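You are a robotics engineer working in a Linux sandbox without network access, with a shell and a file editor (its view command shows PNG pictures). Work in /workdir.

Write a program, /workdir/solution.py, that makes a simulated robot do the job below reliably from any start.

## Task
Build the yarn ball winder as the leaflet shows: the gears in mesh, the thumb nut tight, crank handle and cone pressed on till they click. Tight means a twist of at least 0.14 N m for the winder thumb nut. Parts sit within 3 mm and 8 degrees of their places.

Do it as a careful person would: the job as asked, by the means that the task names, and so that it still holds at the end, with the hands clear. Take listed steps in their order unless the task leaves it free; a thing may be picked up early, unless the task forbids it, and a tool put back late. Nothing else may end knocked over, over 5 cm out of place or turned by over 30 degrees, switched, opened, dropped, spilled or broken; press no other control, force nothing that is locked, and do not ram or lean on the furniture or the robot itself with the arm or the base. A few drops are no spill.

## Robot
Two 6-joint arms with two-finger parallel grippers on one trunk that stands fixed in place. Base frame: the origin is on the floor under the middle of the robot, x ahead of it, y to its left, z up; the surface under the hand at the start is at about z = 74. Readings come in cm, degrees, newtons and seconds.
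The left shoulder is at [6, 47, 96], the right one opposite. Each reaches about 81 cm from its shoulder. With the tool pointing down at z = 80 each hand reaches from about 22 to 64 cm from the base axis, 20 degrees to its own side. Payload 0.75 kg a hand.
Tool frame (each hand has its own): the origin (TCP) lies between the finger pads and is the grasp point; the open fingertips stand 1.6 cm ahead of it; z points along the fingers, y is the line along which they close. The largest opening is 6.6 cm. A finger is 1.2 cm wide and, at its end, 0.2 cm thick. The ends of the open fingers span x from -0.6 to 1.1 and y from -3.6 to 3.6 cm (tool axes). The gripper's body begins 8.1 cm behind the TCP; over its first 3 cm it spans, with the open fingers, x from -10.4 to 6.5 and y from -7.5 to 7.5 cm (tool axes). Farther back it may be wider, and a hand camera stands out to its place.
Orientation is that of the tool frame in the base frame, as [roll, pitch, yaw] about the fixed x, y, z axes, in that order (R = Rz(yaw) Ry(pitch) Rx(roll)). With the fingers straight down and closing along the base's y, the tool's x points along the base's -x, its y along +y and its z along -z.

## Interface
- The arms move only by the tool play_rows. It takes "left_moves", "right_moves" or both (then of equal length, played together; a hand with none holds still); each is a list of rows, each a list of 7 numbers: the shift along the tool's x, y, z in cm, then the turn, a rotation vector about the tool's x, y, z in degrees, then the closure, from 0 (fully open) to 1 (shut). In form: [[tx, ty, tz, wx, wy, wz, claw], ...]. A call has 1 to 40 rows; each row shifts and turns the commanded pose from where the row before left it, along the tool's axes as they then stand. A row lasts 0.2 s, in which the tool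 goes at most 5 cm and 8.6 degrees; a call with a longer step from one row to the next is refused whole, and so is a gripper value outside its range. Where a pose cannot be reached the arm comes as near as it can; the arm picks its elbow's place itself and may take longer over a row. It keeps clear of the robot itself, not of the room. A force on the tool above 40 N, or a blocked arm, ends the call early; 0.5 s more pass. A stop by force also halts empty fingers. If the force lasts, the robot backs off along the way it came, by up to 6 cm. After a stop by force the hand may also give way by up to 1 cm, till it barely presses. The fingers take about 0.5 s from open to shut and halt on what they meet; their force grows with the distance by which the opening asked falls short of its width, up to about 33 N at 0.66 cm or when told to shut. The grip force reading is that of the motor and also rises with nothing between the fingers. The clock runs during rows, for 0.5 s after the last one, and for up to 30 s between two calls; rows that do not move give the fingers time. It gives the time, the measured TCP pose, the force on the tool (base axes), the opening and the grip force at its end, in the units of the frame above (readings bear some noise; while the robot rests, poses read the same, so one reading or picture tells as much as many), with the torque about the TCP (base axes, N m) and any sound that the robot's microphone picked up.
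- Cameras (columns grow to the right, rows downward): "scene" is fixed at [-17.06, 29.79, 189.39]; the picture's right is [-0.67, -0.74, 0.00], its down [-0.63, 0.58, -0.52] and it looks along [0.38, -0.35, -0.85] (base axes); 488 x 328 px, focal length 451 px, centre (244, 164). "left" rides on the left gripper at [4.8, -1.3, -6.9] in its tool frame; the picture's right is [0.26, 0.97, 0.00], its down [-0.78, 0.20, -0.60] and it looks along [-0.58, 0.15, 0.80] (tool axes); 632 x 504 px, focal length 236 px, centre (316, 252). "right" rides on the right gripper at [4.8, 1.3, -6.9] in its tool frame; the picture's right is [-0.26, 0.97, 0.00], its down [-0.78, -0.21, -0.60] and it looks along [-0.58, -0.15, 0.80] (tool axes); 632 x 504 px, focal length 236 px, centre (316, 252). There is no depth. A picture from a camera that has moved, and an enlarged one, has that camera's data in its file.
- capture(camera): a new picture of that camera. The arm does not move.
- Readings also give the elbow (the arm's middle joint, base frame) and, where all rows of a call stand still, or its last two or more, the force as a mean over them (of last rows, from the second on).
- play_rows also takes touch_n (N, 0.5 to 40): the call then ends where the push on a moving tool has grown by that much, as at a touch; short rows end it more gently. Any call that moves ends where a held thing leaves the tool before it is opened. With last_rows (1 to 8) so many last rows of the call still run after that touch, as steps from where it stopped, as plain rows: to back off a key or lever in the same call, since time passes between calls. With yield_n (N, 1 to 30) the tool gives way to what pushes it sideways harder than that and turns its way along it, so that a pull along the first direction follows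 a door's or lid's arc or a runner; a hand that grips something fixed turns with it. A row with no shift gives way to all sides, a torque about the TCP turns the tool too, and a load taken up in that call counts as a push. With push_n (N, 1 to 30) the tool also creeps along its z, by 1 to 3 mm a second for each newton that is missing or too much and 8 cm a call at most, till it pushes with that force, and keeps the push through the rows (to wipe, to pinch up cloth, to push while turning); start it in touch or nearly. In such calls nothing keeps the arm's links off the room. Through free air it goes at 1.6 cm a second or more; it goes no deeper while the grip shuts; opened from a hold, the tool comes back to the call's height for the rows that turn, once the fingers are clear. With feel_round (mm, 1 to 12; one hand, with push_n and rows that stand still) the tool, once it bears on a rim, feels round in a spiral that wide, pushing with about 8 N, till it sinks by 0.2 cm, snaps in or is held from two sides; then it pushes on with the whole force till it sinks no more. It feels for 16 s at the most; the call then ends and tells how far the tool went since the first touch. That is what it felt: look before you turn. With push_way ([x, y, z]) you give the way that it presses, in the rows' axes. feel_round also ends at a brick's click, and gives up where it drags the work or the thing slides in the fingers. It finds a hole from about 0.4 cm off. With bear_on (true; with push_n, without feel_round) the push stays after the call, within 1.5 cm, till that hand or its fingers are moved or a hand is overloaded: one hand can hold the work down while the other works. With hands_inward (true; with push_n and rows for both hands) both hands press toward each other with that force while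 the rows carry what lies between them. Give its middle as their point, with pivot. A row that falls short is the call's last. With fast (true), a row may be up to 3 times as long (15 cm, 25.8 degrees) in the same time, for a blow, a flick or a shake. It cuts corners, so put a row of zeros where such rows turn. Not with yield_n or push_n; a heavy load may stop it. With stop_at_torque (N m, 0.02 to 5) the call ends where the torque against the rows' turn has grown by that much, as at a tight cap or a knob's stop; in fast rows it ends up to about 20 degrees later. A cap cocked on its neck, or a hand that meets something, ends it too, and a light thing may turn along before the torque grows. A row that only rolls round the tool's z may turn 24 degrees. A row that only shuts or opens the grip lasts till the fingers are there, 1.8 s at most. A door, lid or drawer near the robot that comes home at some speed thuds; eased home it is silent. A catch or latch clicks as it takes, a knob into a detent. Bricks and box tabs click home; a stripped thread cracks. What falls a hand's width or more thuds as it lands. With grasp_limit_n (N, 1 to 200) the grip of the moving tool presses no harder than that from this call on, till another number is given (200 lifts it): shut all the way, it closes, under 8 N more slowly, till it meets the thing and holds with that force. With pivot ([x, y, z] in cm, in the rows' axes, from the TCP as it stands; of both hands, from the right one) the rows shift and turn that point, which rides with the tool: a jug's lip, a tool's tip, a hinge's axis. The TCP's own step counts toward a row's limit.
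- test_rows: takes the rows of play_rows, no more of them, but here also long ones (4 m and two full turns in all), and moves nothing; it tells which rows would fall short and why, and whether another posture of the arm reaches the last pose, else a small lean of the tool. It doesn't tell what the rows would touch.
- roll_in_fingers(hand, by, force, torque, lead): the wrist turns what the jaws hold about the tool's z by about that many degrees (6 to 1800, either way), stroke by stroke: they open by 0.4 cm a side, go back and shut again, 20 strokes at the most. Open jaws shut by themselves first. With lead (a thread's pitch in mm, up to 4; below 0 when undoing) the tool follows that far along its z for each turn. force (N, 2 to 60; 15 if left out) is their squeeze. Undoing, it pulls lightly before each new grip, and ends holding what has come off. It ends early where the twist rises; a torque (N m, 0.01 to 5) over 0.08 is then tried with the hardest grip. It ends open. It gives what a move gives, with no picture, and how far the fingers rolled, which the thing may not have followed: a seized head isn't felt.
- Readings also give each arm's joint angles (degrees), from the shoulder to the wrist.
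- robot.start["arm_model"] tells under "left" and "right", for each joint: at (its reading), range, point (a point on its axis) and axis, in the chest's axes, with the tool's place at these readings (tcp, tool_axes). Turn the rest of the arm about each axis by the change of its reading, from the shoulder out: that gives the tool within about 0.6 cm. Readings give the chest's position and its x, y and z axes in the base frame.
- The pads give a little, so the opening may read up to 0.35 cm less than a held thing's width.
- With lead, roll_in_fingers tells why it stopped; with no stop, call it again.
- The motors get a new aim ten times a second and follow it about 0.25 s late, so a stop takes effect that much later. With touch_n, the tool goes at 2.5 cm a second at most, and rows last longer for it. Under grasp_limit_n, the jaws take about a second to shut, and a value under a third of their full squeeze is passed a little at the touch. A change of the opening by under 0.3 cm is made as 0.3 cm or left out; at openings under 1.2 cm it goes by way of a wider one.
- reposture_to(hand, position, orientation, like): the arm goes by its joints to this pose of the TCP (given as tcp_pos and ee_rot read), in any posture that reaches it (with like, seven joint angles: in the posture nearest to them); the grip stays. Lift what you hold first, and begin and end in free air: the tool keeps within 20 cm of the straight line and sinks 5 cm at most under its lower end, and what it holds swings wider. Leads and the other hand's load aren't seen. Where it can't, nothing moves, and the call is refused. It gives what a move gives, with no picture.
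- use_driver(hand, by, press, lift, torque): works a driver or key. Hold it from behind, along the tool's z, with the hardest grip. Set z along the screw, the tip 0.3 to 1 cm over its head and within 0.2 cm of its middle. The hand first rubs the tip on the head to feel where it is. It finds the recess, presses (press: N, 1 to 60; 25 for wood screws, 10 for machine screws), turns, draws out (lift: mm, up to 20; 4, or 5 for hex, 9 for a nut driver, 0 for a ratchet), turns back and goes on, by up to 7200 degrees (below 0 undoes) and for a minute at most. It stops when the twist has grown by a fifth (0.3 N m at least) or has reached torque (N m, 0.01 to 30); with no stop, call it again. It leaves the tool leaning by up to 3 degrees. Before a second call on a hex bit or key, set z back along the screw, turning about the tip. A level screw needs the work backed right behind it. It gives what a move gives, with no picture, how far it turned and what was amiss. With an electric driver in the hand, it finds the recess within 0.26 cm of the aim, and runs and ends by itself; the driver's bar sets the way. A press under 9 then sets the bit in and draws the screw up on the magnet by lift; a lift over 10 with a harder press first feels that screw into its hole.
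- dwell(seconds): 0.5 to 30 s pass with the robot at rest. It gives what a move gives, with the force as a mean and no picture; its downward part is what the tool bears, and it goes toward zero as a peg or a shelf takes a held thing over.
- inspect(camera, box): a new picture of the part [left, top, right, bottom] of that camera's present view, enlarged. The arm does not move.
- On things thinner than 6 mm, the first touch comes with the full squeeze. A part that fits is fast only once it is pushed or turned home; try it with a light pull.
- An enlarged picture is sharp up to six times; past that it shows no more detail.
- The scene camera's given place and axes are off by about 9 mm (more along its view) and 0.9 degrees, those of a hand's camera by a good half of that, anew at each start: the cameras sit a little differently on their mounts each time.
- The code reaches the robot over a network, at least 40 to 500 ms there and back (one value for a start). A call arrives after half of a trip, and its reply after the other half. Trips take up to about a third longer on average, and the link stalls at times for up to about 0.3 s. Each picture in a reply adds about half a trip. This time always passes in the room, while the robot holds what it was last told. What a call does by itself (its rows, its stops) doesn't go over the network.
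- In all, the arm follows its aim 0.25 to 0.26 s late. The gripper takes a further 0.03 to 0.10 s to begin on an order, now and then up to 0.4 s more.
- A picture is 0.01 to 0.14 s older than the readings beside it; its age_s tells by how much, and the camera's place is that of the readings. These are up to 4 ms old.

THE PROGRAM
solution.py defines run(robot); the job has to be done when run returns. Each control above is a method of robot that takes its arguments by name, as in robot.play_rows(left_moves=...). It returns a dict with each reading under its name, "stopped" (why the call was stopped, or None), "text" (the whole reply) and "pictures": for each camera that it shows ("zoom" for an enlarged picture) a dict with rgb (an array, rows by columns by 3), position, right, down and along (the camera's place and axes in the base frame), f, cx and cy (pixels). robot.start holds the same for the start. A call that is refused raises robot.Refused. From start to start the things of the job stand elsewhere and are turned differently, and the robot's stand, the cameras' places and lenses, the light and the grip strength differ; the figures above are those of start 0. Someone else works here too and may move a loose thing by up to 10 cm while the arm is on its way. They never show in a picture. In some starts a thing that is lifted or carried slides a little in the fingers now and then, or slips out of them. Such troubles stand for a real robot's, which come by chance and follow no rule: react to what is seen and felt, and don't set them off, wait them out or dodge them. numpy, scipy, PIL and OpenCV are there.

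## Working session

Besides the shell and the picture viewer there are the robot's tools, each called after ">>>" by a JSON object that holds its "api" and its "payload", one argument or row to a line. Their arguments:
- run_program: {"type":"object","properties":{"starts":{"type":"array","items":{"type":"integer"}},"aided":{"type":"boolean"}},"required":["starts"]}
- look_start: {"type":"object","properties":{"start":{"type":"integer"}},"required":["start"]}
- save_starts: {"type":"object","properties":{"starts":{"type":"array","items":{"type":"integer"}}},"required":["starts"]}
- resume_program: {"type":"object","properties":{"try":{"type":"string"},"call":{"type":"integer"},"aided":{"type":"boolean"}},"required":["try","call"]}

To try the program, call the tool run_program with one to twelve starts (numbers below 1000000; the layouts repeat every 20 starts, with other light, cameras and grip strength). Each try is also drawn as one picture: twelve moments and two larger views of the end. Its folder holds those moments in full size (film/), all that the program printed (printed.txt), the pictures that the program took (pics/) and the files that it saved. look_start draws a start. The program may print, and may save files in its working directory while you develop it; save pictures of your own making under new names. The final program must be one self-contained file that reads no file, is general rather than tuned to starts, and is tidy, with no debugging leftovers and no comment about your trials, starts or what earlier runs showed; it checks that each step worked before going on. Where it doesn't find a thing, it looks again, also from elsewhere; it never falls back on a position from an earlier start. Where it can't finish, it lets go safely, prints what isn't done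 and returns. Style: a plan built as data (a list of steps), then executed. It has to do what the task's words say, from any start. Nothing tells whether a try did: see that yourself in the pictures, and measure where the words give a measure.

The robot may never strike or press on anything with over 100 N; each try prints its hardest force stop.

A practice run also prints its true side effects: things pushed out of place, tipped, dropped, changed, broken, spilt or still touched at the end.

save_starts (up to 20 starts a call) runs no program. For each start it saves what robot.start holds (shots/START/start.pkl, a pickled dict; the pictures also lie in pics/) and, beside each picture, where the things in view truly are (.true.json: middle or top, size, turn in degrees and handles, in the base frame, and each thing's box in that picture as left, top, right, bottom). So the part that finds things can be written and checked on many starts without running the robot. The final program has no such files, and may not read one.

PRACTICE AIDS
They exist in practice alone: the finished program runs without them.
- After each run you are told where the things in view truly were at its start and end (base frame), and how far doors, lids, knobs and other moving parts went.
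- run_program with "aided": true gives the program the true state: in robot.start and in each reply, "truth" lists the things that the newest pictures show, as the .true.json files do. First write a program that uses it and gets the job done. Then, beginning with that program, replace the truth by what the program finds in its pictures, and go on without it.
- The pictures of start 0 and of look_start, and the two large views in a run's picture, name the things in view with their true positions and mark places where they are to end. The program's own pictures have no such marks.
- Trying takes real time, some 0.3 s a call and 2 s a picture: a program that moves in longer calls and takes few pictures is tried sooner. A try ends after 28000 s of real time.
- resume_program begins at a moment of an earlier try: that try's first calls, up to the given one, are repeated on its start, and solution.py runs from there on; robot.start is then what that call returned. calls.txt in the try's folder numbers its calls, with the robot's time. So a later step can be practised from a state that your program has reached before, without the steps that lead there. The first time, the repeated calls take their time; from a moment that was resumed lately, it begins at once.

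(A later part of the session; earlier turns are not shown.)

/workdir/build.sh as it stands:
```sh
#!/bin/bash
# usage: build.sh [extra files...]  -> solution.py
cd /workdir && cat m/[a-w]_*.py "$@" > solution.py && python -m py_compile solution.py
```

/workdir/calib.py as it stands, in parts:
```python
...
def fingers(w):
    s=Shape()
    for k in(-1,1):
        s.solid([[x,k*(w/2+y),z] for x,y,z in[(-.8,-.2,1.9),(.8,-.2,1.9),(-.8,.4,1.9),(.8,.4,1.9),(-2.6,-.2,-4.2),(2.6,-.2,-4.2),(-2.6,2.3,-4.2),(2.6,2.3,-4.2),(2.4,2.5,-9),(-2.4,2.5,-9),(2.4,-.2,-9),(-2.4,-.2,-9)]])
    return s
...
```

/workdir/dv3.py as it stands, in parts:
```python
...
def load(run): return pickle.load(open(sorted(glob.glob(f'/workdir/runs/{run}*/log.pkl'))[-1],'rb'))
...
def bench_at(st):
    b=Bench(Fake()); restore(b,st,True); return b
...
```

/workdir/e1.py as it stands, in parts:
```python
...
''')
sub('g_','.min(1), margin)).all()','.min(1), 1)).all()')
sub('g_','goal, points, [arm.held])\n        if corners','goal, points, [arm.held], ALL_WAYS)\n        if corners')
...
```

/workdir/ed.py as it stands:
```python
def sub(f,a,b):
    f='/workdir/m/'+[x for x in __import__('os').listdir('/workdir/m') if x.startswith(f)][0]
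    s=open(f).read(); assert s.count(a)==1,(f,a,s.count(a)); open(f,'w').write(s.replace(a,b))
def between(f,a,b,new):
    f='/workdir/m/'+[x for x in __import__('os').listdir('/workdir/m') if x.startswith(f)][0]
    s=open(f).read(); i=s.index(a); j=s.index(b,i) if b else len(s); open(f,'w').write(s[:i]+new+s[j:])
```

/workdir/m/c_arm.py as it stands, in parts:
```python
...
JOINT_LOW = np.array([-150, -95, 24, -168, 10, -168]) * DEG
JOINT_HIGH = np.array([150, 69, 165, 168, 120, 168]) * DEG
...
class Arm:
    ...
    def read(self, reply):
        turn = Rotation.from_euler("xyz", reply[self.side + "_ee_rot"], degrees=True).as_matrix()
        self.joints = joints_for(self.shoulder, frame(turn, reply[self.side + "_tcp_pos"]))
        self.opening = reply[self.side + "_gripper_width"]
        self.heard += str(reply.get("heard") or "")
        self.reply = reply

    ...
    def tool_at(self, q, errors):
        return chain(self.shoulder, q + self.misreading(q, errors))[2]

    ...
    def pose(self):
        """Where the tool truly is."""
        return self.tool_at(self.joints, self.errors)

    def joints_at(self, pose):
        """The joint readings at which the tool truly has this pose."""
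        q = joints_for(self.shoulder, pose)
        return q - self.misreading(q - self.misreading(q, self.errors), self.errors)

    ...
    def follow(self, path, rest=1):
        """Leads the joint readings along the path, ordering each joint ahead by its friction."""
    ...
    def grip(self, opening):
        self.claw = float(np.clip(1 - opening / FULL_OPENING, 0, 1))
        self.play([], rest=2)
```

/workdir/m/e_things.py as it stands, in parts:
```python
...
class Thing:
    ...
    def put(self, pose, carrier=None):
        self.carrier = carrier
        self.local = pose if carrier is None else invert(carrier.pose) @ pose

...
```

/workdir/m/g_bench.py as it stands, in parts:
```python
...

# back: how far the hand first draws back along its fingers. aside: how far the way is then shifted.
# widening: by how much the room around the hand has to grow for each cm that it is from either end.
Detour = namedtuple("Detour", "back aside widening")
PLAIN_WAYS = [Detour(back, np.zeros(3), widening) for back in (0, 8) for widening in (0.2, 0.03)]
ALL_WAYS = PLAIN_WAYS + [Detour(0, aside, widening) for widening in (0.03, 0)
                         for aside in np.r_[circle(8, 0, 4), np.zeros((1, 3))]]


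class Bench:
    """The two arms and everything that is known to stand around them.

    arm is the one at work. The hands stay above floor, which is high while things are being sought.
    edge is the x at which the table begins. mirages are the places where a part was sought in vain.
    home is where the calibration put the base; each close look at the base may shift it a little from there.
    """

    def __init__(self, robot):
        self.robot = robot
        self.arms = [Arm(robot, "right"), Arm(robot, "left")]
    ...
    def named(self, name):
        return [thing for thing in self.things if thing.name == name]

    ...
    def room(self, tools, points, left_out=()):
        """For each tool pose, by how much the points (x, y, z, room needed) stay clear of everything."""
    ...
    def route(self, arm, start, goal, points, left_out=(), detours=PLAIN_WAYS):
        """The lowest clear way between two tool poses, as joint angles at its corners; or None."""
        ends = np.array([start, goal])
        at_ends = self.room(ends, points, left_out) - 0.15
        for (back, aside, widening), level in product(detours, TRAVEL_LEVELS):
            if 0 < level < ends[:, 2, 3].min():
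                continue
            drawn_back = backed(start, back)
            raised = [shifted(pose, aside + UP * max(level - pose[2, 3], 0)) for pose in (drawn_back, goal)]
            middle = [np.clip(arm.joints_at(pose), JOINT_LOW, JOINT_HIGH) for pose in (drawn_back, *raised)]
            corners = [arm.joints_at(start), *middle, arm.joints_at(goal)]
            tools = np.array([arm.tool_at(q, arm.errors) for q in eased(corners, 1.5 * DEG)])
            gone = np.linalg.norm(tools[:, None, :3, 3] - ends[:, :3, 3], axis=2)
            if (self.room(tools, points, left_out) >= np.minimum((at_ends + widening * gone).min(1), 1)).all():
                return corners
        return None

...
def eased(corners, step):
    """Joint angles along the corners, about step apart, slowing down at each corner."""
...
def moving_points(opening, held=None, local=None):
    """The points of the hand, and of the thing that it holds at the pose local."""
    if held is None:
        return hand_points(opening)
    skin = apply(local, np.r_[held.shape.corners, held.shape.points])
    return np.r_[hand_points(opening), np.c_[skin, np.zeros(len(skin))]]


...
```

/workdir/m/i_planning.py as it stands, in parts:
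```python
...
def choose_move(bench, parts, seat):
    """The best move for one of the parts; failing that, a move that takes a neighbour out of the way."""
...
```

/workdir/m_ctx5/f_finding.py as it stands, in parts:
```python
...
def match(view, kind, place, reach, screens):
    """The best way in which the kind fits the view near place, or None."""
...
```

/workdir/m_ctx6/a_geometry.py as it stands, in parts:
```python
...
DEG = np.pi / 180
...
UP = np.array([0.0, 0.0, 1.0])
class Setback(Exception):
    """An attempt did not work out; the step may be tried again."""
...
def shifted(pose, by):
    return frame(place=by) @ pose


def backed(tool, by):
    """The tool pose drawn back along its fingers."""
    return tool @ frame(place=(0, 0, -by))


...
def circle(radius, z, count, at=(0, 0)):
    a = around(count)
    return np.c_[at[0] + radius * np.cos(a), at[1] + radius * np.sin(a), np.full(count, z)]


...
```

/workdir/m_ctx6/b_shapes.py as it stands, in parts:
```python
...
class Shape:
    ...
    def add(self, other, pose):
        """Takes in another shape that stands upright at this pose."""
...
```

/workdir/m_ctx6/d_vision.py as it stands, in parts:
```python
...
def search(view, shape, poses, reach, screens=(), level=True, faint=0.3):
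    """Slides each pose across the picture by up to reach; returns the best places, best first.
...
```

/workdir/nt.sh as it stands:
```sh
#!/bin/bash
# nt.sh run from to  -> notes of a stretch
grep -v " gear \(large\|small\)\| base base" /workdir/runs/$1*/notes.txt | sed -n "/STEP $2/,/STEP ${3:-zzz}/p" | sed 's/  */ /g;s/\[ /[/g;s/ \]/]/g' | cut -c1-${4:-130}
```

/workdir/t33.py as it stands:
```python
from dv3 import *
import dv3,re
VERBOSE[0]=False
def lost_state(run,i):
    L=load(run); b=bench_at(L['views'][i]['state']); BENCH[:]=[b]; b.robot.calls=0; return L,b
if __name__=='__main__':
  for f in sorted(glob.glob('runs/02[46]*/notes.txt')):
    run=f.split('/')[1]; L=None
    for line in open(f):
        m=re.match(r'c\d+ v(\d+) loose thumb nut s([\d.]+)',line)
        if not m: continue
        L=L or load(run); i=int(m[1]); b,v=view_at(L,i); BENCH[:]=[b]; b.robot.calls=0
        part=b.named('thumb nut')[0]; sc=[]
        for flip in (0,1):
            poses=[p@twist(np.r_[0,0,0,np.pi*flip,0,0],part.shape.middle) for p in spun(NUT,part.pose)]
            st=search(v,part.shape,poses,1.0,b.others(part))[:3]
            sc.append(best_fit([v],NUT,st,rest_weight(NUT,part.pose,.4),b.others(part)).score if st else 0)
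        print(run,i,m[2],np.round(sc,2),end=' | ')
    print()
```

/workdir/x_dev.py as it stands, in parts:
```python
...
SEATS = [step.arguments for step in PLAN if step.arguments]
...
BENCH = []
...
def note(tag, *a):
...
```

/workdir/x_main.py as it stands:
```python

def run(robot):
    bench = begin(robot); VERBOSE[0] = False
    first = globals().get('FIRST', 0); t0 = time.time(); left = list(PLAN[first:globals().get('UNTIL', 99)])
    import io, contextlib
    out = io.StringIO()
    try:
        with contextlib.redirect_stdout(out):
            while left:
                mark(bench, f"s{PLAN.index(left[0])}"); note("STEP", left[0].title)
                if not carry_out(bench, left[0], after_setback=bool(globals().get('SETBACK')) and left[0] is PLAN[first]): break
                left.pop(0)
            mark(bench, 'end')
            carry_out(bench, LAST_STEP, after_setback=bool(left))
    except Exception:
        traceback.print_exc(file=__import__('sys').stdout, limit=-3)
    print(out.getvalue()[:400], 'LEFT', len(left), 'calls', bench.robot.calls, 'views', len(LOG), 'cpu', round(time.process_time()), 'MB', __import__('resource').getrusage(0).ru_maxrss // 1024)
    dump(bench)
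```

```bash
cd /workdir && for s in 41 52 54; do echo == $s; grep -E "SETBACK|move .* held" runs/029_start$s/notes.txt | sed 's/  */ /g;s/\[ /[/g;s/ \]/]/g;s/^c[0-9]* //;s/move //;s/ held//' | cut -c1-110; done
```

```text
== 41
v29 spacer left table 16 16 1.10 3.30 [42.53 9.12 75.65] [33.5 -4.5 74.] 0
v34 spacer right table 6 8 0.72 3.30 [33.32 -5.52 75.4] [36. -7. 74.] 0
v39 spacer right seat 8 8 0.59 3.30 [36.21 -7.06 76.01] [48.38 -9.6 75.99] 0
v50 spacer right seat 23 24 1.37 3.40 [59.2 -14.36 75.59] [48.39 -18.86 76.03] 0
v61 large gear right seat 1 0 0.10 4.20 [55.41 -37.61 76.99] [48.38 -18.8 76.93] 0
v76 small gear right table 39 40 1.46 4.40 [59.38 -2.45 77.44] [53.5 -37. 74.] 0
v81 small gear right seat 7 8 0.32 4.30 [54.18 -36.59 77.83] [48.41 -9.6 77.08] 0
v92 thumb nut left table 7 8 0.62 4.00 [36.87 3.94 75.36] [36. -2. 74.] 0
v97 thumb nut right seat 0 5 0.16 3.90 [35.96 -2.28 76.37] [48.4 -18.88 79.87] 0
v130 crank handle left table 36 52 1.63 3.10 [31.61 10.43 76.09] [36. -2. 74.] 0
v135 crank handle right seat 0 1 0.08 2.80 [35.98 -2.19 78.09] [44.53 -21.04 78.15] 0
v148 cone right table 22 12 4.85 4.50 [60.41 -21.1 77.95] [53.18 -48.27 77.42] 102
v153 cone right table 50 51 1.28 4.60 [51.2 -44.28 78.07] [51. -44.5 74.] 0
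v158 cone right seat 8 8 0.28 4.70 [51.16 -44.65 80.18] [48.46 -9.57 79.12] 0
v173 yarn guide left seat 24 25 1.87 3.20 [54.63 15.09 81.73] [48.39 -1.46 76.01] 0
== 52
v29 spacer right seat 0 0 0.46 3.40 [38.68 -23.19 76.15] [48.56 -19.99 76.] 0
v42 spacer right table 1 1 0.62 3.30 [37.43 -2.19 75.78] [36. -7. 74.] 0
v47 spacer right table 1 0 0.49 3.40 [36.03 -7.05 75.77] [36. -9.5 74.] 0
v52 spacer right table 0 0 0.42 3.40 [36.22 -9.19 76.15] [36. -9.5 74.] 0
v57 spacer right seat 1 0 0.32 3.30 [36.17 -9.23 76.24] [48.46 -29.2 75.91] 0
v68 large gear right seat 0 0 0.09 4.20 [59.95 -34.81 76.79] [48.5 -29.23 76.93] 0
v79 small gear right seat 23 23 1.06 4.40 [62.5 -11.38 77.09] [48.6 -20.03 76.72] 0
v94 thumb nut right seat 1 1 0.07 3.90 [37.05 -29.51 76.53] [48.57 -29.26 79.74] 0
v123 crank handle right table 10 6 3.87 3.00 [59.35 -22.83 76.3] [55.62 -45.72 74.79] 87
v128 crank handle right table 41 47 0.98 3.00 [54.1 -44.88 76.26] [53.5 -44.5 74.] 0
v133 crank handle right seat 1 0 0.06 2.90 [53.86 -44.77 77.82] [44.15 -29.79 78.11] 0
v150 cone right table 54 50 1.28 4.60 [35.14 -42.72 78.22] [38.5 -52. 74.] 0
v155 cone right seat 0 0 0.12 4.70 [38.78 -51.93 80.19] [48.55 -19.95 79.14] 0
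v168 yarn guide left table 18 17 6.96 2.80 [53.12 7.06 83.07] [36. -2. 75.6] 0
v173 yarn guide right seat 0 0 0.38 2.80 [36.18 -2.13 82.63] [48.61 -11.81 76.] 0
== 54
v29 spacer left table 15 16 1.07 3.40 [51.12 6.41 74.64] [33.5 -4.5 74.] 0
v33 SETBACK the spacer is not where it was
v38 spacer right seat 8 8 0.55 3.40 [39.14 -4.89 75.59] [48.2 -9.2 75.98] 0
v49 spacer left table 31 32 1.20 3.40 [56.67 2.99 74.52] [36. -7. 74.] 0
v54 spacer right seat 2 1 0.52 3.40 [35.95 -7.51 75.18] [48.14 -18.48 75.99] 0
v65 large gear right seat 0 0 0.10 4.20 [55.7 -36.39 77.14] [48.21 -18.4 76.92] 0
v84 small gear right seat 8 8 0.38 4.40 [32.43 -26.49 77.94] [48.15 -9.19 76.92] 0
v97 thumb nut right table 17 16 0.66 4.00 [35.03 5.12 76.55] [33.5 -7. 74.] 0
v102 thumb nut right seat 1 2 0.12 3.90 [33.87 -6.41 76.25] [48.17 -18.46 79.79] 0
v131 crank handle left table 40 46 1.18 3.00 [39.99 3.71 75.65] [36. -2. 74.] 0
v134 SETBACK the crank handle is not where it was
v139 crank handle right seat 1 0 0.08 2.90 [36.09 -2.48 77.54] [47.66 -22.8 78.13] 0
v154 cone right table 50 51 1.58 4.50 [60.3 -20.02 77.78] [53.5 -44.5 74.] 0
v159 cone right seat 8 7 0.27 4.70 [53.59 -44.65 80.23] [48.15 -9.16 79.13] 0
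v172 yarn guide left seat 25 24 1.53 3.20 [51.32 19.2 81.98] [48.11 -0.98 75.95] 0
```

>>> {"api": "run_program", "payload": {
  "starts": [45,47,48,50,51,53,63]
}}

```text
start 45: the program ran to its end; ended at 1162 s after 638 calls; force stops 0; side effects: none; picture: runs/030_start45/film.png
truly, at the start (base frame, cm): brass spacer middle [60.8, 8.7, 74.5], turned -8.0 degrees; brass spacer middle [44.7, -12.3, 74.5], turned 142.0 degrees; large gear middle [55.4, -37.4, 75.7], turned -36.0 degrees; small gear middle [68.0, -9.3, 76.0], turned 18.0 degrees; yarn guide middle [48.8, 13.2, 80.0], turned -80.0 degrees; winder thumb nut middle [40.3, 0.3, 74.6], turned 43.0 degrees; crank handle middle [44.3, -16.5, 74.9], turned 150.0 degrees; winding cone middle [37.9, -29.6, 76.6], turned -128.0 degrees; parts holder middle [49.3, 10.3, 75.6], turned -80.0 degrees
truly, at the end (base frame, cm): brass spacer middle [53.2, -18.7, 76.5], turned -33.0 degrees; large gear middle [53.2, -18.7, 78.7], turned -10.0 degrees; small gear middle [53.2, -9.5, 79.0], turned -54.0 degrees; yarn guide middle [53.2, -1.3, 80.2], turned -90.0 degrees; winder thumb nut middle [53.2, -18.7, 80.5], turned -15.0 degrees; crank handle middle [57.5, -19.4, 80.7], turned -109.0 degrees; winding cone middle [53.2, -9.5, 83.8], turned 39.0 degrees; teal mailer right front ear middle [38.1, 46.1, 74.1], turned to -0.0 degrees (shut 90.0, open 0.0); teal mailer right inner wall middle [47.8, 37.7, 74.1], turned to 0.0 degrees (shut 90.0, open 0.0); teal mailer right wall top middle [47.8, 41.4, 74.1], turned to 0.0 degrees (shut 90.0, open 0.0); teal mailer right outer wall middle [47.8, 45.2, 74.1], turned to 0.0 degrees (shut 90.0, open 0.0); teal mailer front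 wall middle [38.0, 59.0, 74.1], turned to 0.0 degrees (shut 90.0, open 0.0); safety pin box middle [57.5, 29.0, 74.8], turned -97.0 degrees; parts holder middle [49.0, 10.3, 75.6], turned -78.0 degrees
truly, parts that move: teal mailer right front ear turns from 90 (shut) to 0 (open) degrees: -0 at the start, -0 to -0 on the way, -0 at the end; teal mailer right inner wall turns from 90 (shut) to 0 (open) degrees: 0 at the start, 0 to 0 on the way, 0 at the end; teal mailer right wall top turns from 90 (shut) to 0 (open) degrees: 0 at the start, 0 to 0 on the way, 0 at the end; teal mailer right outer wall turns from 90 (shut) to 0 (open) degrees: 0 at the start, 0 to 0 on the way, 0 at the end; teal mailer front wall turns from 90 (shut) to 0 (open) degrees: 0 at the start, 0 to 0 on the way, 0 at the end; teal mailer right lid wing turns from 90 (shut) to 0 (open) degrees: 0 at the start, 0 to 0 on the way, 0 at the end; teal mailer back wall turns from 90 (shut) to 0 (open) degrees: -0 at the start, -0 to -0 on the way, -0 at the end
cone pressed on to the small gear: the cone has not clicked
 LEFT 0 calls 638 views 216 cpu 239 MB 455

start 47: the program ran to its end; ended at 1138 s after 561 calls; force stops 0; side effects: none; picture: runs/030_start47/film.png
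truly, at the start (base frame, cm): brass spacer middle [31.4, -1.6, 74.5], turned 156.0 degrees; brass spacer middle [42.2, 3.4, 74.5], turned -109.0 degrees; large gear middle [62.7, -33.2, 75.7], turned -92.0 degrees; small gear middle [41.7, 11.6, 76.0], turned 119.0 degrees; yarn guide middle [58.7, 15.3, 80.0], turned -79.0 degrees; winder thumb nut middle [47.9, -37.2, 74.6], turned 25.0 degrees; crank handle middle [58.5, -0.9, 74.9], turned -168.0 degrees; winding cone middle [45.2, -30.0, 76.6], turned -130.0 degrees; parts holder middle [59.3, 12.3, 75.6], turned -79.0 degrees; safety pin box middle [52.5, 29.0, 74.8], turned -97.0 degrees; teal mailer right inner wall middle [42.8, 37.7, 74.1], turned to 0.0 degrees (shut 90.0, open 0.0); teal mailer right wall top middle [42.8, 41.4, 74.1], turned to 0.0 degrees (shut 90.0, open 0.0)
truly, at the end (base frame, cm): brass spacer middle [48.2, -9.5, 76.5], turned 142.0 degrees; brass spacer middle [48.2, -18.6, 76.5], turned -149.0 degrees; large gear middle [48.2, -18.7, 78.7], turned -66.0 degrees; small gear middle [48.2, -9.5, 79.0], turned -158.0 degrees; yarn guide middle [48.2, -1.3, 80.2], turned -90.0 degrees; crank handle middle [50.0, -22.7, 80.7], turned 150.0 degrees; winding cone middle [48.2, -9.5, 83.8], turned 51.0 degrees; teal mailer right front ear middle [33.1, 46.1, 74.1], turned to -0.0 degrees (shut 90.0, open 0.0); teal mailer right inner wall middle [42.8, 37.7, 74.1], turned to 0.0 degrees (shut 90.0, open 0.0); teal mailer right wall top middle [42.8, 41.4, 74.1], turned to 0.0 degrees (shut 90.0, open 0.0); teal mailer right outer wall middle [42.8, 45.2, 74.1], turned to 0.0 degrees (shut 90.0, open 0.0); safety pin box middle [52.5, 29.0, 74.8], turned -97.0 degrees; teal mailer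 front wall middle [33.0, 59.0, 74.1], turned to 0.0 degrees (shut 90.0, open 0.0); teal mailer right back ear middle [52.5, 46.1, 74.1], turned to 0.0 degrees (shut 90.0, open 0.0); teal mailer middle [42.8, 59.0, 74.1], turned -90.0 degrees
truly, parts that move: teal mailer right inner wall turns from 90 (shut) to 0 (open) degrees: 0 at the start, 0 to 0 on the way, 0 at the end; teal mailer right wall top turns from 90 (shut) to 0 (open) degrees: 0 at the start, 0 to 0 on the way, 0 at the end; teal mailer right front ear turns from 90 (shut) to 0 (open) degrees: -0 at the start, -0 to -0 on the way, -0 at the end; teal mailer right outer wall turns from 90 (shut) to 0 (open) degrees: 0 at the start, 0 to 0 on the way, 0 at the end; teal mailer front wall turns from 90 (shut) to 0 (open) degrees: 0 at the start, 0 to 0 on the way, 0 at the end; teal mailer right back ear turns from 90 (shut) to 0 (open) degrees: 0 at the start, 0 to 0 on the way, 0 at the end; teal mailer right lid wing turns from 90 (shut) to 0 (open) degrees: 0 at the start, 0 to 0 on the way, 0 at the end
spacer on the threaded axle: the spacer is not where it was
 LEFT 0 calls 561 views 199 cpu 207 MB 452

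start 48: the program ran to its end; ended at 910 s after 442 calls; force stops 0; side effects: none; picture: runs/030_start48/film.png
truly, at the start (base frame, cm): brass spacer middle [28.2, -26.9, 74.5], turned 57.0 degrees; brass spacer middle [27.6, 6.3, 74.5], turned -172.0 degrees; large gear middle [54.9, -32.5, 75.7], turned -5.0 degrees; small gear middle [39.3, 2.5, 76.0], turned 67.0 degrees; yarn guide middle [54.0, 1.8, 80.0], turned -77.0 degrees; winder thumb nut middle [34.2, -23.7, 74.6], turned 176.0 degrees; crank handle middle [54.2, 18.0, 74.9], turned -5.0 degrees; winding cone middle [30.5, -48.0, 76.6], turned -105.0 degrees; parts holder middle [54.7, -1.2, 75.6], turned -77.0 degrees; leaflet middle [74.6, -12.4, 87.3], turned -91.0 degrees; safety pin box middle [47.5, 24.0, 74.8], turned -97.0 degrees; teal mailer right inner wall middle [37.8, 32.7, 74.1], turned to 0.0 degrees (shut 90.0, open 0.0)
truly, at the end (base frame, cm): brass spacer middle [43.2, -14.5, 76.5], turned 57.0 degrees; brass spacer middle [43.2, -23.7, 76.5], turned 99.0 degrees; large gear middle [43.2, -23.7, 78.7], turned 22.0 degrees; small gear middle [43.2, -14.5, 79.0], turned 53.0 degrees; yarn guide middle [43.2, -6.3, 80.2], turned -90.0 degrees; winder thumb nut middle [43.2, -23.7, 80.5], turned 164.0 degrees; crank handle middle [47.3, -22.1, 80.7], turned 25.0 degrees; winding cone middle [43.2, -14.5, 83.8], turned -158.0 degrees; teal mailer right front ear middle [28.1, 41.1, 74.1], turned to -0.0 degrees (shut 90.0, open 0.0); teal mailer right inner wall middle [37.8, 32.7, 74.1], turned to 0.0 degrees (shut 90.0, open 0.0); teal mailer right wall top middle [37.8, 36.4, 74.1], turned to 0.0 degrees (shut 90.0, open 0.0); teal mailer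 right outer wall middle [37.8, 40.2, 74.1], turned to 0.0 degrees (shut 90.0, open 0.0); teal mailer front wall middle [28.0, 54.0, 74.1], turned to 0.0 degrees (shut 90.0, open 0.0); safety pin box middle [47.5, 24.0, 74.8], turned -97.0 degrees; teal mailer middle [37.8, 54.0, 74.1], turned -90.0 degrees; teal mailer back wall middle [47.7, 54.0, 74.1], turned to -0.0 degrees (shut 90.0, open 0.0)
truly, parts that move: teal mailer right inner wall turns from 90 (shut) to 0 (open) degrees: 0 at the start, 0 to 0 on the way, 0 at the end; teal mailer right front ear turns from 90 (shut) to 0 (open) degrees: -0 at the start, -0 to -0 on the way, -0 at the end; teal mailer right wall top turns from 90 (shut) to 0 (open) degrees: 0 at the start, 0 to 0 on the way, 0 at the end; teal mailer right outer wall turns from 90 (shut) to 0 (open) degrees: 0 at the start, 0 to 0 on the way, 0 at the end; teal mailer front wall turns from 90 (shut) to 0 (open) degrees: 0 at the start, 0 to 0 on the way, 0 at the end; teal mailer back wall turns from 90 (shut) to 0 (open) degrees: -0 at the start, -0 to -0 on the way, -0 at the end; teal mailer right back ear turns from 90 (shut) to 0 (open) degrees: 0 at the start, 0 to 0 on the way, 0 at the end; teal mailer right lid wing turns from 90 (shut) to 0 (open) degrees: 0 at the start, 0 to 0 on the way, 0 at the end
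 LEFT 0 calls 442 views 152 cpu 200 MB 457

start 50: the program ran to its end; ended at 934 s after 462 calls; force stops 0; side effects: none; picture: runs/030_start50/film.png
truly, at the start (base frame, cm): brass spacer middle [29.7, -38.6, 74.5], turned 87.0 degrees; brass spacer middle [25.9, -1.8, 74.5], turned -5.0 degrees; large gear middle [43.6, -44.3, 75.7], turned -57.0 degrees; small gear middle [50.0, -23.7, 76.0], turned -6.0 degrees; yarn guide middle [50.3, 8.4, 80.0], turned -110.0 degrees; winder thumb nut middle [28.1, -16.4, 74.6], turned 161.0 degrees; crank handle middle [48.3, -3.2, 74.9], turned -11.0 degrees; winding cone middle [23.8, -25.3, 76.5], turned 5.0 degrees; parts holder middle [49.2, 5.6, 75.6], turned -110.0 degrees; safety pin box middle [42.5, 24.0, 74.8], turned -97.0 degrees; teal mailer right inner wall middle [32.8, 32.7, 74.1], turned to 0.0 degrees (shut 90.0, open 0.0)
truly, at the end (base frame, cm): brass spacer middle [38.2, -23.7, 76.5], turned 104.0 degrees; brass spacer middle [38.2, -14.5, 76.5], turned -20.0 degrees; large gear middle [38.2, -23.7, 78.7], turned -18.0 degrees; small gear middle [38.2, -14.5, 79.0], turned -9.0 degrees; yarn guide middle [38.2, -6.3, 80.2], turned -90.0 degrees; winder thumb nut middle [38.2, -23.7, 80.6], turned 157.0 degrees; crank handle middle [42.4, -25.1, 80.7], turned -88.0 degrees; winding cone middle [38.2, -14.5, 83.8], turned 101.0 degrees; teal mailer right inner wall middle [32.8, 32.7, 74.1], turned to 0.0 degrees (shut 90.0, open 0.0); teal mailer right wall top middle [32.8, 36.4, 74.1], turned to 0.0 degrees (shut 90.0, open 0.0); teal mailer right front ear middle [23.1, 41.1, 74.1], turned to -0.0 degrees (shut 90.0, open 0.0); teal mailer right outer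 wall middle [32.8, 40.2, 74.1], turned to 0.0 degrees (shut 90.0, open 0.0); safety pin box middle [42.5, 24.0, 74.8], turned -97.0 degrees; teal mailer right back ear middle [42.5, 41.1, 74.1], turned to 0.0 degrees (shut 90.0, open 0.0); teal mailer middle [32.8, 54.0, 74.1], turned -90.0 degrees; teal mailer back wall middle [42.6, 54.0, 74.1], turned to -0.0 degrees (shut 90.0, open 0.0)
truly, parts that move: teal mailer right inner wall turns from 90 (shut) to 0 (open) degrees: 0 at the start, 0 to 0 on the way, 0 at the end; teal mailer right wall top turns from 90 (shut) to 0 (open) degrees: 0 at the start, 0 to 0 on the way, 0 at the end; teal mailer right front ear turns from 90 (shut) to 0 (open) degrees: -0 at the start, -0 to -0 on the way, -0 at the end; teal mailer right outer wall turns from 90 (shut) to 0 (open) degrees: 0 at the start, 0 to 0 on the way, 0 at the end; teal mailer right back ear turns from 90 (shut) to 0 (open) degrees: 0 at the start, 0 to 0 on the way, 0 at the end; teal mailer back wall turns from 90 (shut) to 0 (open) degrees: -0 at the start, -0 to -0 on the way, -0 at the end; teal mailer right lid wing turns from 90 (shut) to 0 (open) degrees: 0 at the start, 0 to 0 on the way, 0 at the end; teal mailer front wall turns from 90 (shut) to 0 (open) degrees: 0 at the start, 0 to 0 on the way, 0 at the end
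 LEFT 0 calls 462 views 159 cpu 185 MB 457

start 51: the program ran to its end; ended at 1151 s after 497 calls; force stops 0; side effects: none; picture: runs/030_start51/film.png
truly, at the start (base frame, cm): brass spacer middle [28.3, -8.5, 74.5], turned -11.0 degrees; brass spacer middle [36.8, -35.7, 74.5], turned 175.0 degrees; large gear middle [58.3, -45.4, 75.7], turned 7.0 degrees; small gear middle [32.4, 2.2, 76.0], turned 96.0 degrees; yarn guide middle [44.0, 10.8, 80.0], turned -79.0 degrees; winder thumb nut middle [27.1, -31.7, 74.6], turned 140.0 degrees; crank handle middle [41.3, -26.5, 76.9], turned -128.0 degrees; winding cone middle [38.7, -47.8, 76.5], turned -147.0 degrees; parts holder middle [44.6, 7.9, 75.6], turned -79.0 degrees; safety pin box middle [47.5, 24.0, 74.8], turned -97.0 degrees; leaflet middle [66.2, -14.3, 87.3], turned -83.0 degrees
truly, at the end (base frame, cm): brass spacer middle [43.2, -14.5, 76.5], turned -27.0 degrees; brass spacer middle [43.2, -23.7, 76.5], turned -168.0 degrees; large gear middle [43.2, -23.7, 78.7], turned 17.0 degrees; small gear middle [43.2, -14.5, 79.0], turned 90.0 degrees; yarn guide middle [43.2, -6.3, 80.2], turned -91.0 degrees; crank handle middle [47.4, -22.4, 80.7], turned -85.0 degrees; winding cone middle [43.2, -14.5, 83.8], turned 167.0 degrees; teal mailer right front ear middle [28.1, 41.1, 74.1], turned to -0.0 degrees (shut 90.0, open 0.0); teal mailer right inner wall middle [37.8, 32.7, 74.1], turned to 0.0 degrees (shut 90.0, open 0.0); teal mailer right wall top middle [37.8, 36.4, 74.1], turned to 0.0 degrees (shut 90.0, open 0.0); teal mailer right outer wall middle [37.8, 40.2, 74.1], turned to 0.0 degrees (shut 90.0, open 0.0); teal mailer front wall middle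 [28.0, 54.0, 74.1], turned to 0.0 degrees (shut 90.0, open 0.0); safety pin box middle [47.5, 24.0, 74.8], turned -97.0 degrees; teal mailer right back ear middle [47.5, 41.1, 74.1], turned to 0.0 degrees (shut 90.0, open 0.0); teal mailer middle [37.8, 54.0, 74.1], turned -90.0 degrees; parts holder middle [44.5, 8.0, 75.6], turned -80.0 degrees
truly, parts that move: teal mailer right front ear turns from 90 (shut) to 0 (open) degrees: -0 at the start, -0 to -0 on the way, -0 at the end; teal mailer right inner wall turns from 90 (shut) to 0 (open) degrees: 0 at the start, 0 to 0 on the way, 0 at the end; teal mailer right wall top turns from 90 (shut) to 0 (open) degrees: 0 at the start, 0 to 0 on the way, 0 at the end; teal mailer right outer wall turns from 90 (shut) to 0 (open) degrees: 0 at the start, 0 to 0 on the way, 0 at the end; teal mailer front wall turns from 90 (shut) to 0 (open) degrees: 0 at the start, 0 to 0 on the way, 0 at the end; teal mailer right back ear turns from 90 (shut) to 0 (open) degrees: 0 at the start, 0 to 0 on the way, 0 at the end; teal mailer right lid wing turns from 90 (shut) to 0 (open) degrees: 0 at the start, 0 to 0 on the way, 0 at the end
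 LEFT 0 calls 497 views 169 cpu 233 MB 458

start 53: the program ran to its end; ended at 1153 s after 545 calls; force stops 0; side effects: none; picture: runs/030_start53/film.png
truly, at the start (base frame, cm): brass spacer middle [35.4, -11.2, 74.5], turned -107.0 degrees; brass spacer middle [37.6, -32.2, 74.5], turned -132.0 degrees; large gear middle [49.4, -37.2, 75.7], turned -15.0 degrees; small gear middle [32.4, 0.2, 76.0], turned 87.0 degrees; yarn guide middle [56.9, 13.3, 80.0], turned -108.0 degrees; winder thumb nut middle [34.9, -16.9, 74.6], turned 22.0 degrees; crank handle middle [57.8, -24.6, 74.9], turned -36.0 degrees; winding cone middle [33.3, -42.6, 76.6], turned -90.0 degrees; parts holder middle [56.0, 10.4, 75.6], turned -108.0 degrees; safety pin box middle [52.5, 29.0, 74.8], turned -97.0 degrees; teal mailer right inner wall middle [42.8, 37.7, 74.1], turned to 0.0 degrees (shut 90.0, open 0.0); teal mailer right wall top middle [42.8, 41.4, 74.1], turned to 0.0 degrees (shut 90.0, open 0.0)
truly, at the end (base frame, cm): brass spacer middle [48.2, -9.5, 76.5], turned -137.0 degrees; large gear middle [48.2, -18.7, 78.7], turned 15.0 degrees; small gear middle [48.2, -9.5, 79.0], turned 44.0 degrees; yarn guide middle [48.2, -1.3, 80.2], turned -90.0 degrees; winder thumb nut middle [48.2, -18.7, 80.6], turned 0.0 degrees; crank handle middle [52.4, -17.6, 80.7], turned -97.0 degrees; winding cone middle [48.2, -9.5, 83.8], turned -125.0 degrees; teal mailer right front ear middle [33.1, 46.1, 74.1], turned to -0.0 degrees (shut 90.0, open 0.0); teal mailer right inner wall middle [42.8, 37.7, 74.1], turned to 0.0 degrees (shut 90.0, open 0.0); teal mailer right wall top middle [42.8, 41.4, 74.1], turned to 0.0 degrees (shut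 90.0, open 0.0); teal mailer right outer wall middle [42.8, 45.2, 74.1], turned to 0.0 degrees (shut 90.0, open 0.0); safety pin box middle [52.5, 29.0, 74.8], turned -97.0 degrees; teal mailer front wall middle [33.0, 59.0, 74.1], turned to 0.0 degrees (shut 90.0, open 0.0); teal mailer right back ear middle [52.5, 46.1, 74.1], turned to 0.0 degrees (shut 90.0, open 0.0); teal mailer middle [42.8, 59.0, 74.1], turned -90.0 degrees
truly, parts that move: teal mailer right inner wall turns from 90 (shut) to 0 (open) degrees: 0 at the start, 0 to 0 on the way, 0 at the end; teal mailer right wall top turns from 90 (shut) to 0 (open) degrees: 0 at the start, 0 to 0 on the way, 0 at the end; teal mailer right front ear turns from 90 (shut) to 0 (open) degrees: -0 at the start, -0 to -0 on the way, -0 at the end; teal mailer right outer wall turns from 90 (shut) to 0 (open) degrees: 0 at the start, 0 to 0 on the way, 0 at the end; teal mailer front wall turns from 90 (shut) to 0 (open) degrees: 0 at the start, 0 to 0 on the way, 0 at the end; teal mailer right back ear turns from 90 (shut) to 0 (open) degrees: 0 at the start, 0 to 0 on the way, 0 at the end; teal mailer right lid wing turns from 90 (shut) to 0 (open) degrees: 0 at the start, 0 to 0 on the way, 0 at the end
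spacer on the plain axle: the spacer is not where it was
thumb nut screwed on tight: the right arm stopped in row 7 (right hand): the held thing left the tool; the commanded pose is now the measured one
 LEFT 0 calls 545 views 185 cpu 216 MB 455

start 63: the program ran to its end; ended at 1114 s after 516 calls; force stops 0; side effects: none; picture: runs/030_start63/film.png
truly, at the start (base frame, cm): brass spacer middle [60.2, -27.2, 74.5], turned -73.0 degrees; brass spacer middle [59.8, -17.7, 74.5], turned 68.0 degrees; large gear middle [47.0, -38.7, 75.7], turned 89.0 degrees; small gear middle [58.7, -9.3, 76.0], turned -46.0 degrees; yarn guide middle [42.7, 13.6, 80.0], turned -88.0 degrees; winder thumb nut middle [29.9, -33.0, 74.6], turned -117.0 degrees; crank handle middle [54.2, 1.9, 74.9], turned 175.0 degrees; winding cone middle [35.6, -12.6, 76.6], turned -30.0 degrees; parts holder middle [42.8, 10.6, 75.6], turned -88.0 degrees; safety pin box middle [52.5, 29.0, 74.8], turned -97.0 degrees; leaflet middle [74.9, -16.7, 87.3], turned -90.0 degrees
truly, at the end (base frame, cm): large gear middle [48.2, -18.7, 78.7], turned 154.0 degrees; small gear middle [48.2, -9.5, 79.0], turned 7.0 degrees; yarn guide middle [48.2, -1.3, 80.2], turned -90.0 degrees; winder thumb nut middle [48.2, -18.7, 80.6], turned -131.0 degrees; crank handle middle [44.3, -16.8, 80.7], turned -76.0 degrees; winding cone middle [48.2, -9.5, 83.8], turned -56.0 degrees; teal mailer right front ear middle [33.1, 46.1, 74.1], turned to -0.0 degrees (shut 90.0, open 0.0); teal mailer right inner wall middle [42.8, 37.7, 74.1], turned to 0.0 degrees (shut 90.0, open 0.0); teal mailer right wall top middle [42.8, 41.4, 74.1], turned to 0.0 degrees (shut 90.0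, open 0.0); teal mailer right outer wall middle [42.8, 45.2, 74.1], turned to 0.0 degrees (shut 90.0, open 0.0); safety pin box middle [52.5, 29.0, 74.8], turned -97.0 degrees; teal mailer front wall middle [33.0, 59.0, 74.1], turned to 0.0 degrees (shut 90.0, open 0.0); parts holder middle [42.7, 10.6, 75.6], turned -87.0 degrees; teal mailer middle [42.8, 59.0, 74.1], turned -90.0 degrees
truly, parts that move: teal mailer right inner wall turns from 90 (shut) to 0 (open) degrees: 0 at the start, 0 to 0 on the way, 0 at the end; teal mailer right front ear turns from 90 (shut) to 0 (open) degrees: -0 at the start, -0 to -0 on the way, -0 at the end; teal mailer right wall top turns from 90 (shut) to 0 (open) degrees: 0 at the start, 0 to 0 on the way, 0 at the end; teal mailer right outer wall turns from 90 (shut) to 0 (open) degrees: 0 at the start, 0 to 0 on the way, 0 at the end; teal mailer front wall turns from 90 (shut) to 0 (open) degrees: 0 at the start, 0 to 0 on the way, 0 at the end; teal mailer right back ear turns from 90 (shut) to 0 (open) degrees: 0 at the start, 0 to 0 on the way, 0 at the end; teal mailer right lid wing turns from 90 (shut) to 0 (open) degrees: 0 at the start, 0 to 0 on the way, 0 at the end
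cone pressed on to the small gear: the right hand has no clear way
 LEFT 0 calls 516 views 176 cpu 229 MB 456
```

```bash
cd /workdir && ./nt.sh 030_start45 cone yarn 140 | tail -32; ./nt.sh 030_start63 cone yarn 140 | grep -B3 -A2 SETBACK; for s in 47 51; do ./nt.sh 030_start$s thumb crank | tail -4; done
```

```text
c494 v167 grip 3.43 3.42
c496 v168 held cone s0.70 n137 d[0.02 0. -0.02] [-0.1 -0. -0.]
c496 v168 move cone right held seat 16 16 0.68 4.70 [44.07 -37.04 80.3] [53.34 -9.37 79.08] 0
c498 v169 held cone s0.73 n137 d[0.02 0. 0.01] [0. 0.2 -0.]
c499 v170 miss [0.39 -0.05 0.13] [0.3 -0.62 -0.69]
c502 v171 held cone s0.73 n137 d[-0. -0. 0.] [0. -0.1 -0.]
c503 v172 miss [0.04 0.02 0.04] [0.13 -0.05 -0.06]
c506 v172 lined [0.03 -0.17 2.13]
c508 v173 held cone s0.71 n137 d[0.01 0. -0.01] [-0.3 1. -0.1]
c509 v174 lower 1.20 [0.05 0.05 1.44] [-0.05 0.86 -0.1] [0.9 0.4 4.3]
c511 v175 held cone s0.73 n137 d[-0. -0. 0.] [-0.1 0.4 -0.]
c512 v176 lower 0.00 [0.06 -0.01 0.24] [-0. 0.25 -0.11] [13.8 10.2 -0.2]
c517 v178 over cone s0.73 n142 d[0.01 0.03 0.1] [0. -0.2 -0.] 0.30
c520 v180 over cone s0.76 n138 d[0.01 0. 0.09] [0.1 -0.2 -0.] 0.29
c527 v180 push 8 [0.21 0.23 0.38] None
c528 v180 push 12 [0.41 0.36 0.37] None
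c529 v180 push 15 [0.54 0.43 0.37] None
c530 v180 push 18 [0.58 0.48 0.38] None
c531 v180 push 21 [0.62 0.52 0.37] None
c532 v180 push 24 [0.72 0.56 0.34] None
c533 v180 push 27 [0.76 0.58 0.34] None
c534 v180 push 30 [0.83 0.64 0.35] None
c535 v180 push 30 [0.83 0.63 0.35] None
c538 v180 SETBACK the cone has not clicked
c541 v182 over cone s0.75 n138 d[-0.06 -0.06 0.11] [0. -0.1 -0.] 0.31
c544 v184 over cone s0.75 n137 d[-0.05 -0.06 0.1] [0. -0.1 0.] 0.30
c549 v184 push 8 [0.32 0.27 0.39] None
c550 v184 push 12 [0.48 0.37 0.4] None
c551 v184 push 15 [0.57 0.45 0.39] None
c552 v184 push 18 [0.73 0.58 0.36] None
c553 v184 push 21 [0.74 0.58 0.31] snap None
c556 v184 STEP yarn guide in its slot
c424 v146 down [0.4 0.03 0.34] [0.65 -0.31 -0.81]
c428 v147 loose cone s0.75 n122 d[0.47 0.03 0.27] [0.1 -0.1 -0.]
c428 v147 move cone right take seat 0 0 0.32 4.72 [48.97 -39.47 78.72] [47.64 -10.06 79.22] 0
c428 v147 SETBACK the right hand has no clear way
c430 v147 move cone right take seat 0 0 0.33 4.72 [48.97 -39.47 78.72] [47.64 -10.06 79.22] 0
c435 v148 loose cone s0.77 n132 d[-0.06 -0.12 -0.04] [0. 0.4 0.2]
c362 v131 torque 0.29 0.29 -149.85
c362 v131 stroke 0.10 True False -149.85 2.60
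c366 v133 over thumb nut s0.62 n97 d[0.02 -0.03 -0.68] [0.2 0.2 0.] 0.15
c366 v133 STEP crank handle pressed on to the large gear's pin
c297 v106 torque 0.27 0.35 -146.68
c297 v106 stroke 0.08 True False -146.68 2.62
c301 v108 over thumb nut s0.58 n97 d[0.04 -0.01 -0.69] [0.1 0.2 -0.] 0.14
c301 v108 STEP crank handle pressed on to the large gear's pin
```

```bash
cd /workdir && python - <<'E'
import pickle,glob,re
import numpy as np
from scipy.spatial.transform import Rotation as R
for f in sorted(glob.glob('runs/02[789]*/notes.txt')+glob.glob('runs/03*/notes.txt')):
    L=pickle.load(open(f.replace('notes.txt','log.pkl'),'rb')); tr={c:(kw,r) for c,n,kw,r in L['trace']}; out=[]; step=''
    lines=open(f).read().split('\n')
    for i,l in enumerate(lines):
        if 'STEP' in l: step=l.split()[3][:2]
        m=re.match(r'c(\d+) v\d+ push (\d+) \[(.*)\] (\S*)',l)
        if m and ' push ' not in lines[i+1]:
            kw,r=tr[int(m[1])]; s='left' if 'left_moves' in kw else 'right'
            z=R.from_euler('xyz',r[s+'_ee_rot'],degrees=True).as_matrix()[:,2]; off=np.array(m[3].split(),float)
            out.append(f"{step}:{m[2]}N,{np.degrees(np.arccos(-z[2])):.0f}d,{np.hypot(*off[:2]):.1f}{'' if m[4].startswith('snap') else '!'}")
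    print(*out,end=' | ')
E
cat > t58.py <<'E'
from t33 import *
L=load('030_start63'); b=bench_at(L['views'][147]['state']); BENCH[:]=[b]; b.robot.calls=0; arm=b.arms[0]
part=b.named('cone')[0]; part.put(L['views'][148]['state']['things'][b.things.index(part)]['pose'])
mv=choose_move(b,[part],SEATS[6][1]); goal=backed(part.pose@mv.grasp,8); pts=moving_points(round(arm.opening,1)); start=arm.pose
print('ends',b.room(np.array([arm.pose,goal]),pts),start[:3,3],start[:3,2],arm.joints/DEG,arm.joints_at(goal)/DEG)
for back,level in product((0,8),(0,90,95,100)):
    drawn=backed(start,back); raised=[shifted(p,UP*max(level-p[2,3],0)) for p in (drawn,goal)]
    middle=[np.clip(arm.joints_at(p),JOINT_LOW,JOINT_HIGH) for p in (drawn,*raised)]
    corners=[arm.joints_at(start),*middle,arm.joints_at(goal)]
    tools=np.array([arm.tool_at(q,arm.errors) for q in eased(corners,1.5*DEG)])
    r=b.room(tools,pts); k=r.argmin()
    print(back,level,r.min().round(2),k,len(tools),tools[k,:3,3],r[:6])
print(b.route(arm,start,goal,pts,[None],ALL_WAYS) is None)
E
python t58.py
```

```text
cr:18N,4d,0.8 co:21N,4d,0.7 | cr:21N,3d,0.7 co:21N,4d,0.7 |  | cr:15N,2d,0.5 co:21N,2d,0.6 | cr:18N,2d,0.6 co:21N,2d,0.6 |  | cr:18N,5d,0.7 co:21N,5d,0.5 | cr:21N,3d,0.7 co:21N,5d,0.6 | cr:18N,2d,0.7 co:18N,2d,0.6 | cr:18N,5d,0.6 co:21N,5d,0.6 |  | cr:21N,1d,0.5 co:21N,10d,0.6 | cr:21N,11d,0.5 co:21N,14d,0.9 | cr:18N,0d,0.6 co:21N,1d,0.6 | cr:18N,1d,0.8 co:21N,9d,0.6 | cr:18N,3d,0.7 co:21N,3d,0.6 | cr:21N,3d,0.1 co:21N,11d,0.7 | cr:21N,4d,0.5 co:21N,4d,0.6 |  | cr:18N,3d,0.1 co:21N,4d,0.6 | cr:21N,4d,0.7 co:21N,4d,0.6 | cr:18N,2d,0.7 co:21N,10d,0.7 | cr:18N,10d,0.7 co:30N,20d,1.0! co:21N,19d,0.9 | cr:18N,3d,0.6 co:21N,4d,0.6 | cr:21N,3d,0.4 co:21N,4d,0.7 | cr:18N,2d,0.7 co:21N,2d,0.6 | cr:18N,5d,0.4 co:21N,5d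,0.6 | cr:18N,1d,0.5 co:18N,10d,0.5 | cr:18N,4d,0.7 co:21N,5d,0.7 | ends [0.727 2.   ] [ 47.24  -42.118  82.747] [ 0.399  0.682 -0.612] [-14.129  26.238 121.689  79.479  48.171  38.249] [ 10.282  21.926  94.336   0.191  60.932 106.734]
0 0 -1.0 9 35 [ 46.504 -39.749  83.292] [ 0.727  0.682  0.549  0.337  0.123 -0.158]
0 90 0.48 2 45 [ 47.312 -42.112  83.523] [0.727 0.703 0.484 0.623 0.817 0.813]
0 95 0.54 2 50 [ 47.358 -42.108  83.453] [0.727 0.715 0.536 0.681 0.781 0.76 ]
0 100 0.56 2 57 [ 47.391 -42.107  83.363] [0.727 0.727 0.558 0.698 0.658 0.716]
8 0 -4.61 10 40 [ 44.046 -47.577  87.646] [ 0.727  0.689  0.244 -0.403 -1.175 -1.996]
8 90 -4.61 13 48 [ 44.066 -47.58   89.176] [ 0.727  0.689  0.244 -0.403 -1.175 -1.996]
8 95 -4.68 15 54 [ 44.254 -47.608  91.974] [ 0.727  0.689  0.244 -0.403 -1.175 -1.996]
8 100 -4.83 17 62 [ 44.638 -47.669  94.622] [ 0.727  0.689  0.244 -0.403 -1.175 -1.996]
True
```

```bash
cd /workdir && cat > e3.py <<'E'
from ed import *
between('g_','# back: how far','\n\nclass Bench','''# back: how far the hand first draws back along its fingers. aside: how far the way is then shifted.
# The room around the hand has to grow by widening for each cm that it is from either end, up to margin.
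Detour = namedtuple("Detour", "back aside widening margin")
PLAIN_WAYS = [Detour(back, np.zeros(3), widening, 1) for back in (0, 8) for widening in (0.2, 0.03)]
ALL_WAYS = PLAIN_WAYS + [Detour(0, aside, 0.03, margin) for margin in (0.4, 0.1)
                         for aside in np.r_[np.zeros((1, 3)), circle(8, 0, 4)]]
''')
sub('g_','for (back, aside, widening), level in','for (back, aside, widening, margin), level in')
sub('g_','.min(1), 1)).all()','.min(1), margin)).all()')
E
python e3.py; ./build.sh x_dev.py x_main.py; python t58.py | tail -1; python t50.py | tail -1
```

```text
False
2.1430537700653076 [array([-19.,  19., 135., 111.,  39.,  30.]), array([-19.,  19., 135., 111.,  39.,  30.]), array([ -3.,  17., 138., 132.,  34.,  22.]), array([ 12.,  33.,  81.,   4.,  66., -73.]), array([  3.,  31.,  85.,   4.,  65., -82.])]
```

```bash
cd /workdir && python - <<'E'
import pickle,glob,re
import numpy as np
for f in sorted(glob.glob('runs/0[23]*/notes.txt')):
    lines=open(f).read().split('\n')
    hits=[i for i,l in enumerate(lines) if 'held thing left' in l]
    if not hits: continue
    L=pickle.load(open(f.replace('notes.txt','log.pkl'),'rb'))
    st=[(c,kw,r) for c,n,kw,r in L['trace'] if r['stopped'] and 'held thing' in r['stopped']]
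    for i,(c,kw,r) in zip(hits,st):
        mv=[l for l in lines[:i] if ' move ' in l][-1]; fd=[l for l in lines[i:] if ' found ' in l][:1]
        s='left' if 'left_moves' in kw else 'right'
        cl=lambda l: re.sub(r'\s+',' ',l).replace('[ ','[').replace(' ]',']')
        print(f.split('/')[1],re.search(r'row \d+',r['stopped'])[0],'/',len(kw[s+'_moves']),r[s+'_tcp_pos'],cl(mv).split('move ')[1][:24],re.findall(r'\[.*?\]',cl(mv))[0],'->',cl(fd[0]).split(' 0.')[-1] if fd else None)
E
```

```text
024_start0 row 25 / 32 [38.3, -10.67, 82.93] spacer right held seat 8 [23.46 -25.24 75.99] -> None
026_start12 row 8 / 23 [36.85, -29.09, 85.87] thumb nut right held sea [36.99 -29.69 76.44] -> 00
026_start7 row 7 / 7 [49.02, -41.39, 77.57] thumb nut right take sea [48.6 -41.94 74.6] -> 00
026_start7 row 7 / 7 [49.01, -41.52, 77.44] thumb nut right take sea [48.64 -42.05 74.62] -> 00
026_start7 row 7 / 7 [49.44, -41.3, 77.55] thumb nut right take sea [48.84 -41.87 74.6] -> None
027_start35 row 11 / 15 [33.93, -33.35, 77.1] thumb nut right held tab [20.98 -28.38 76.09] -> 00
028_start30 row 8 / 20 [28.28, -3.57, 82.8] spacer right held seat 0 [26.41 -2.46 75.9] -> 00
028_start33 row 9 / 21 [49.69, -34.61, 85.86] large gear right held se [49.63 -36.93 77.28] -> 00
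028_start37 row 5 / 21 [56.11, -38.66, 84.45] large gear right held se [55.86 -38.93 77.36] -> 00
030_start53 row 7 / 7 [33.52, -17.49, 77.49] thumb nut right take sea [33.34 -17.17 74.68] -> 00
```

```bash
cd /workdir && cat > x_drop.py <<'E'

_go = Bench.go
DROPPED = set(); DICE = []
def _dropping_go(self, arm, goal):
    if not DICE: DICE.append(np.random.default_rng(int(abs(sum(self.robot.start['left_tcp_pos'])) * 100 + np.sum(self.robot.start['pictures']['left']['rgb'][::50, ::50]))))
    rng = DICE[0]
    if arm.held and arm.held.name not in DROPPED and rng.random() < 0.45:
        DROPPED.add(arm.held.name)
        corners = self.route(arm, arm.pose, goal, moving_points(round(arm.opening, 1), arm.held, arm.held.local), [arm.held], ALL_WAYS)
        if corners is not None:
            path = eased(corners, 3 * DEG); k = max(2, int(len(path) * rng.uniform(0.15, 0.95)))
            arm.follow(path[:k], rest=0); at = arm.held.middle
            arm.grip(arm.opening + 0.8); arm.grip(0)
            note("DROP", arm.held, at); raise Setback("dropped " + arm.held.name[:6])
    return _go(self, arm, goal)
Bench.go = _dropping_go
E
sed -i 's/print(out.getvalue()\[:400\], /print([l.split(": ")[-1][:40] for l in out.getvalue().split("\\n")][:14], /' x_main.py; ./build.sh x_dev.py x_drop.py x_main.py
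```

```text
(no output)
```

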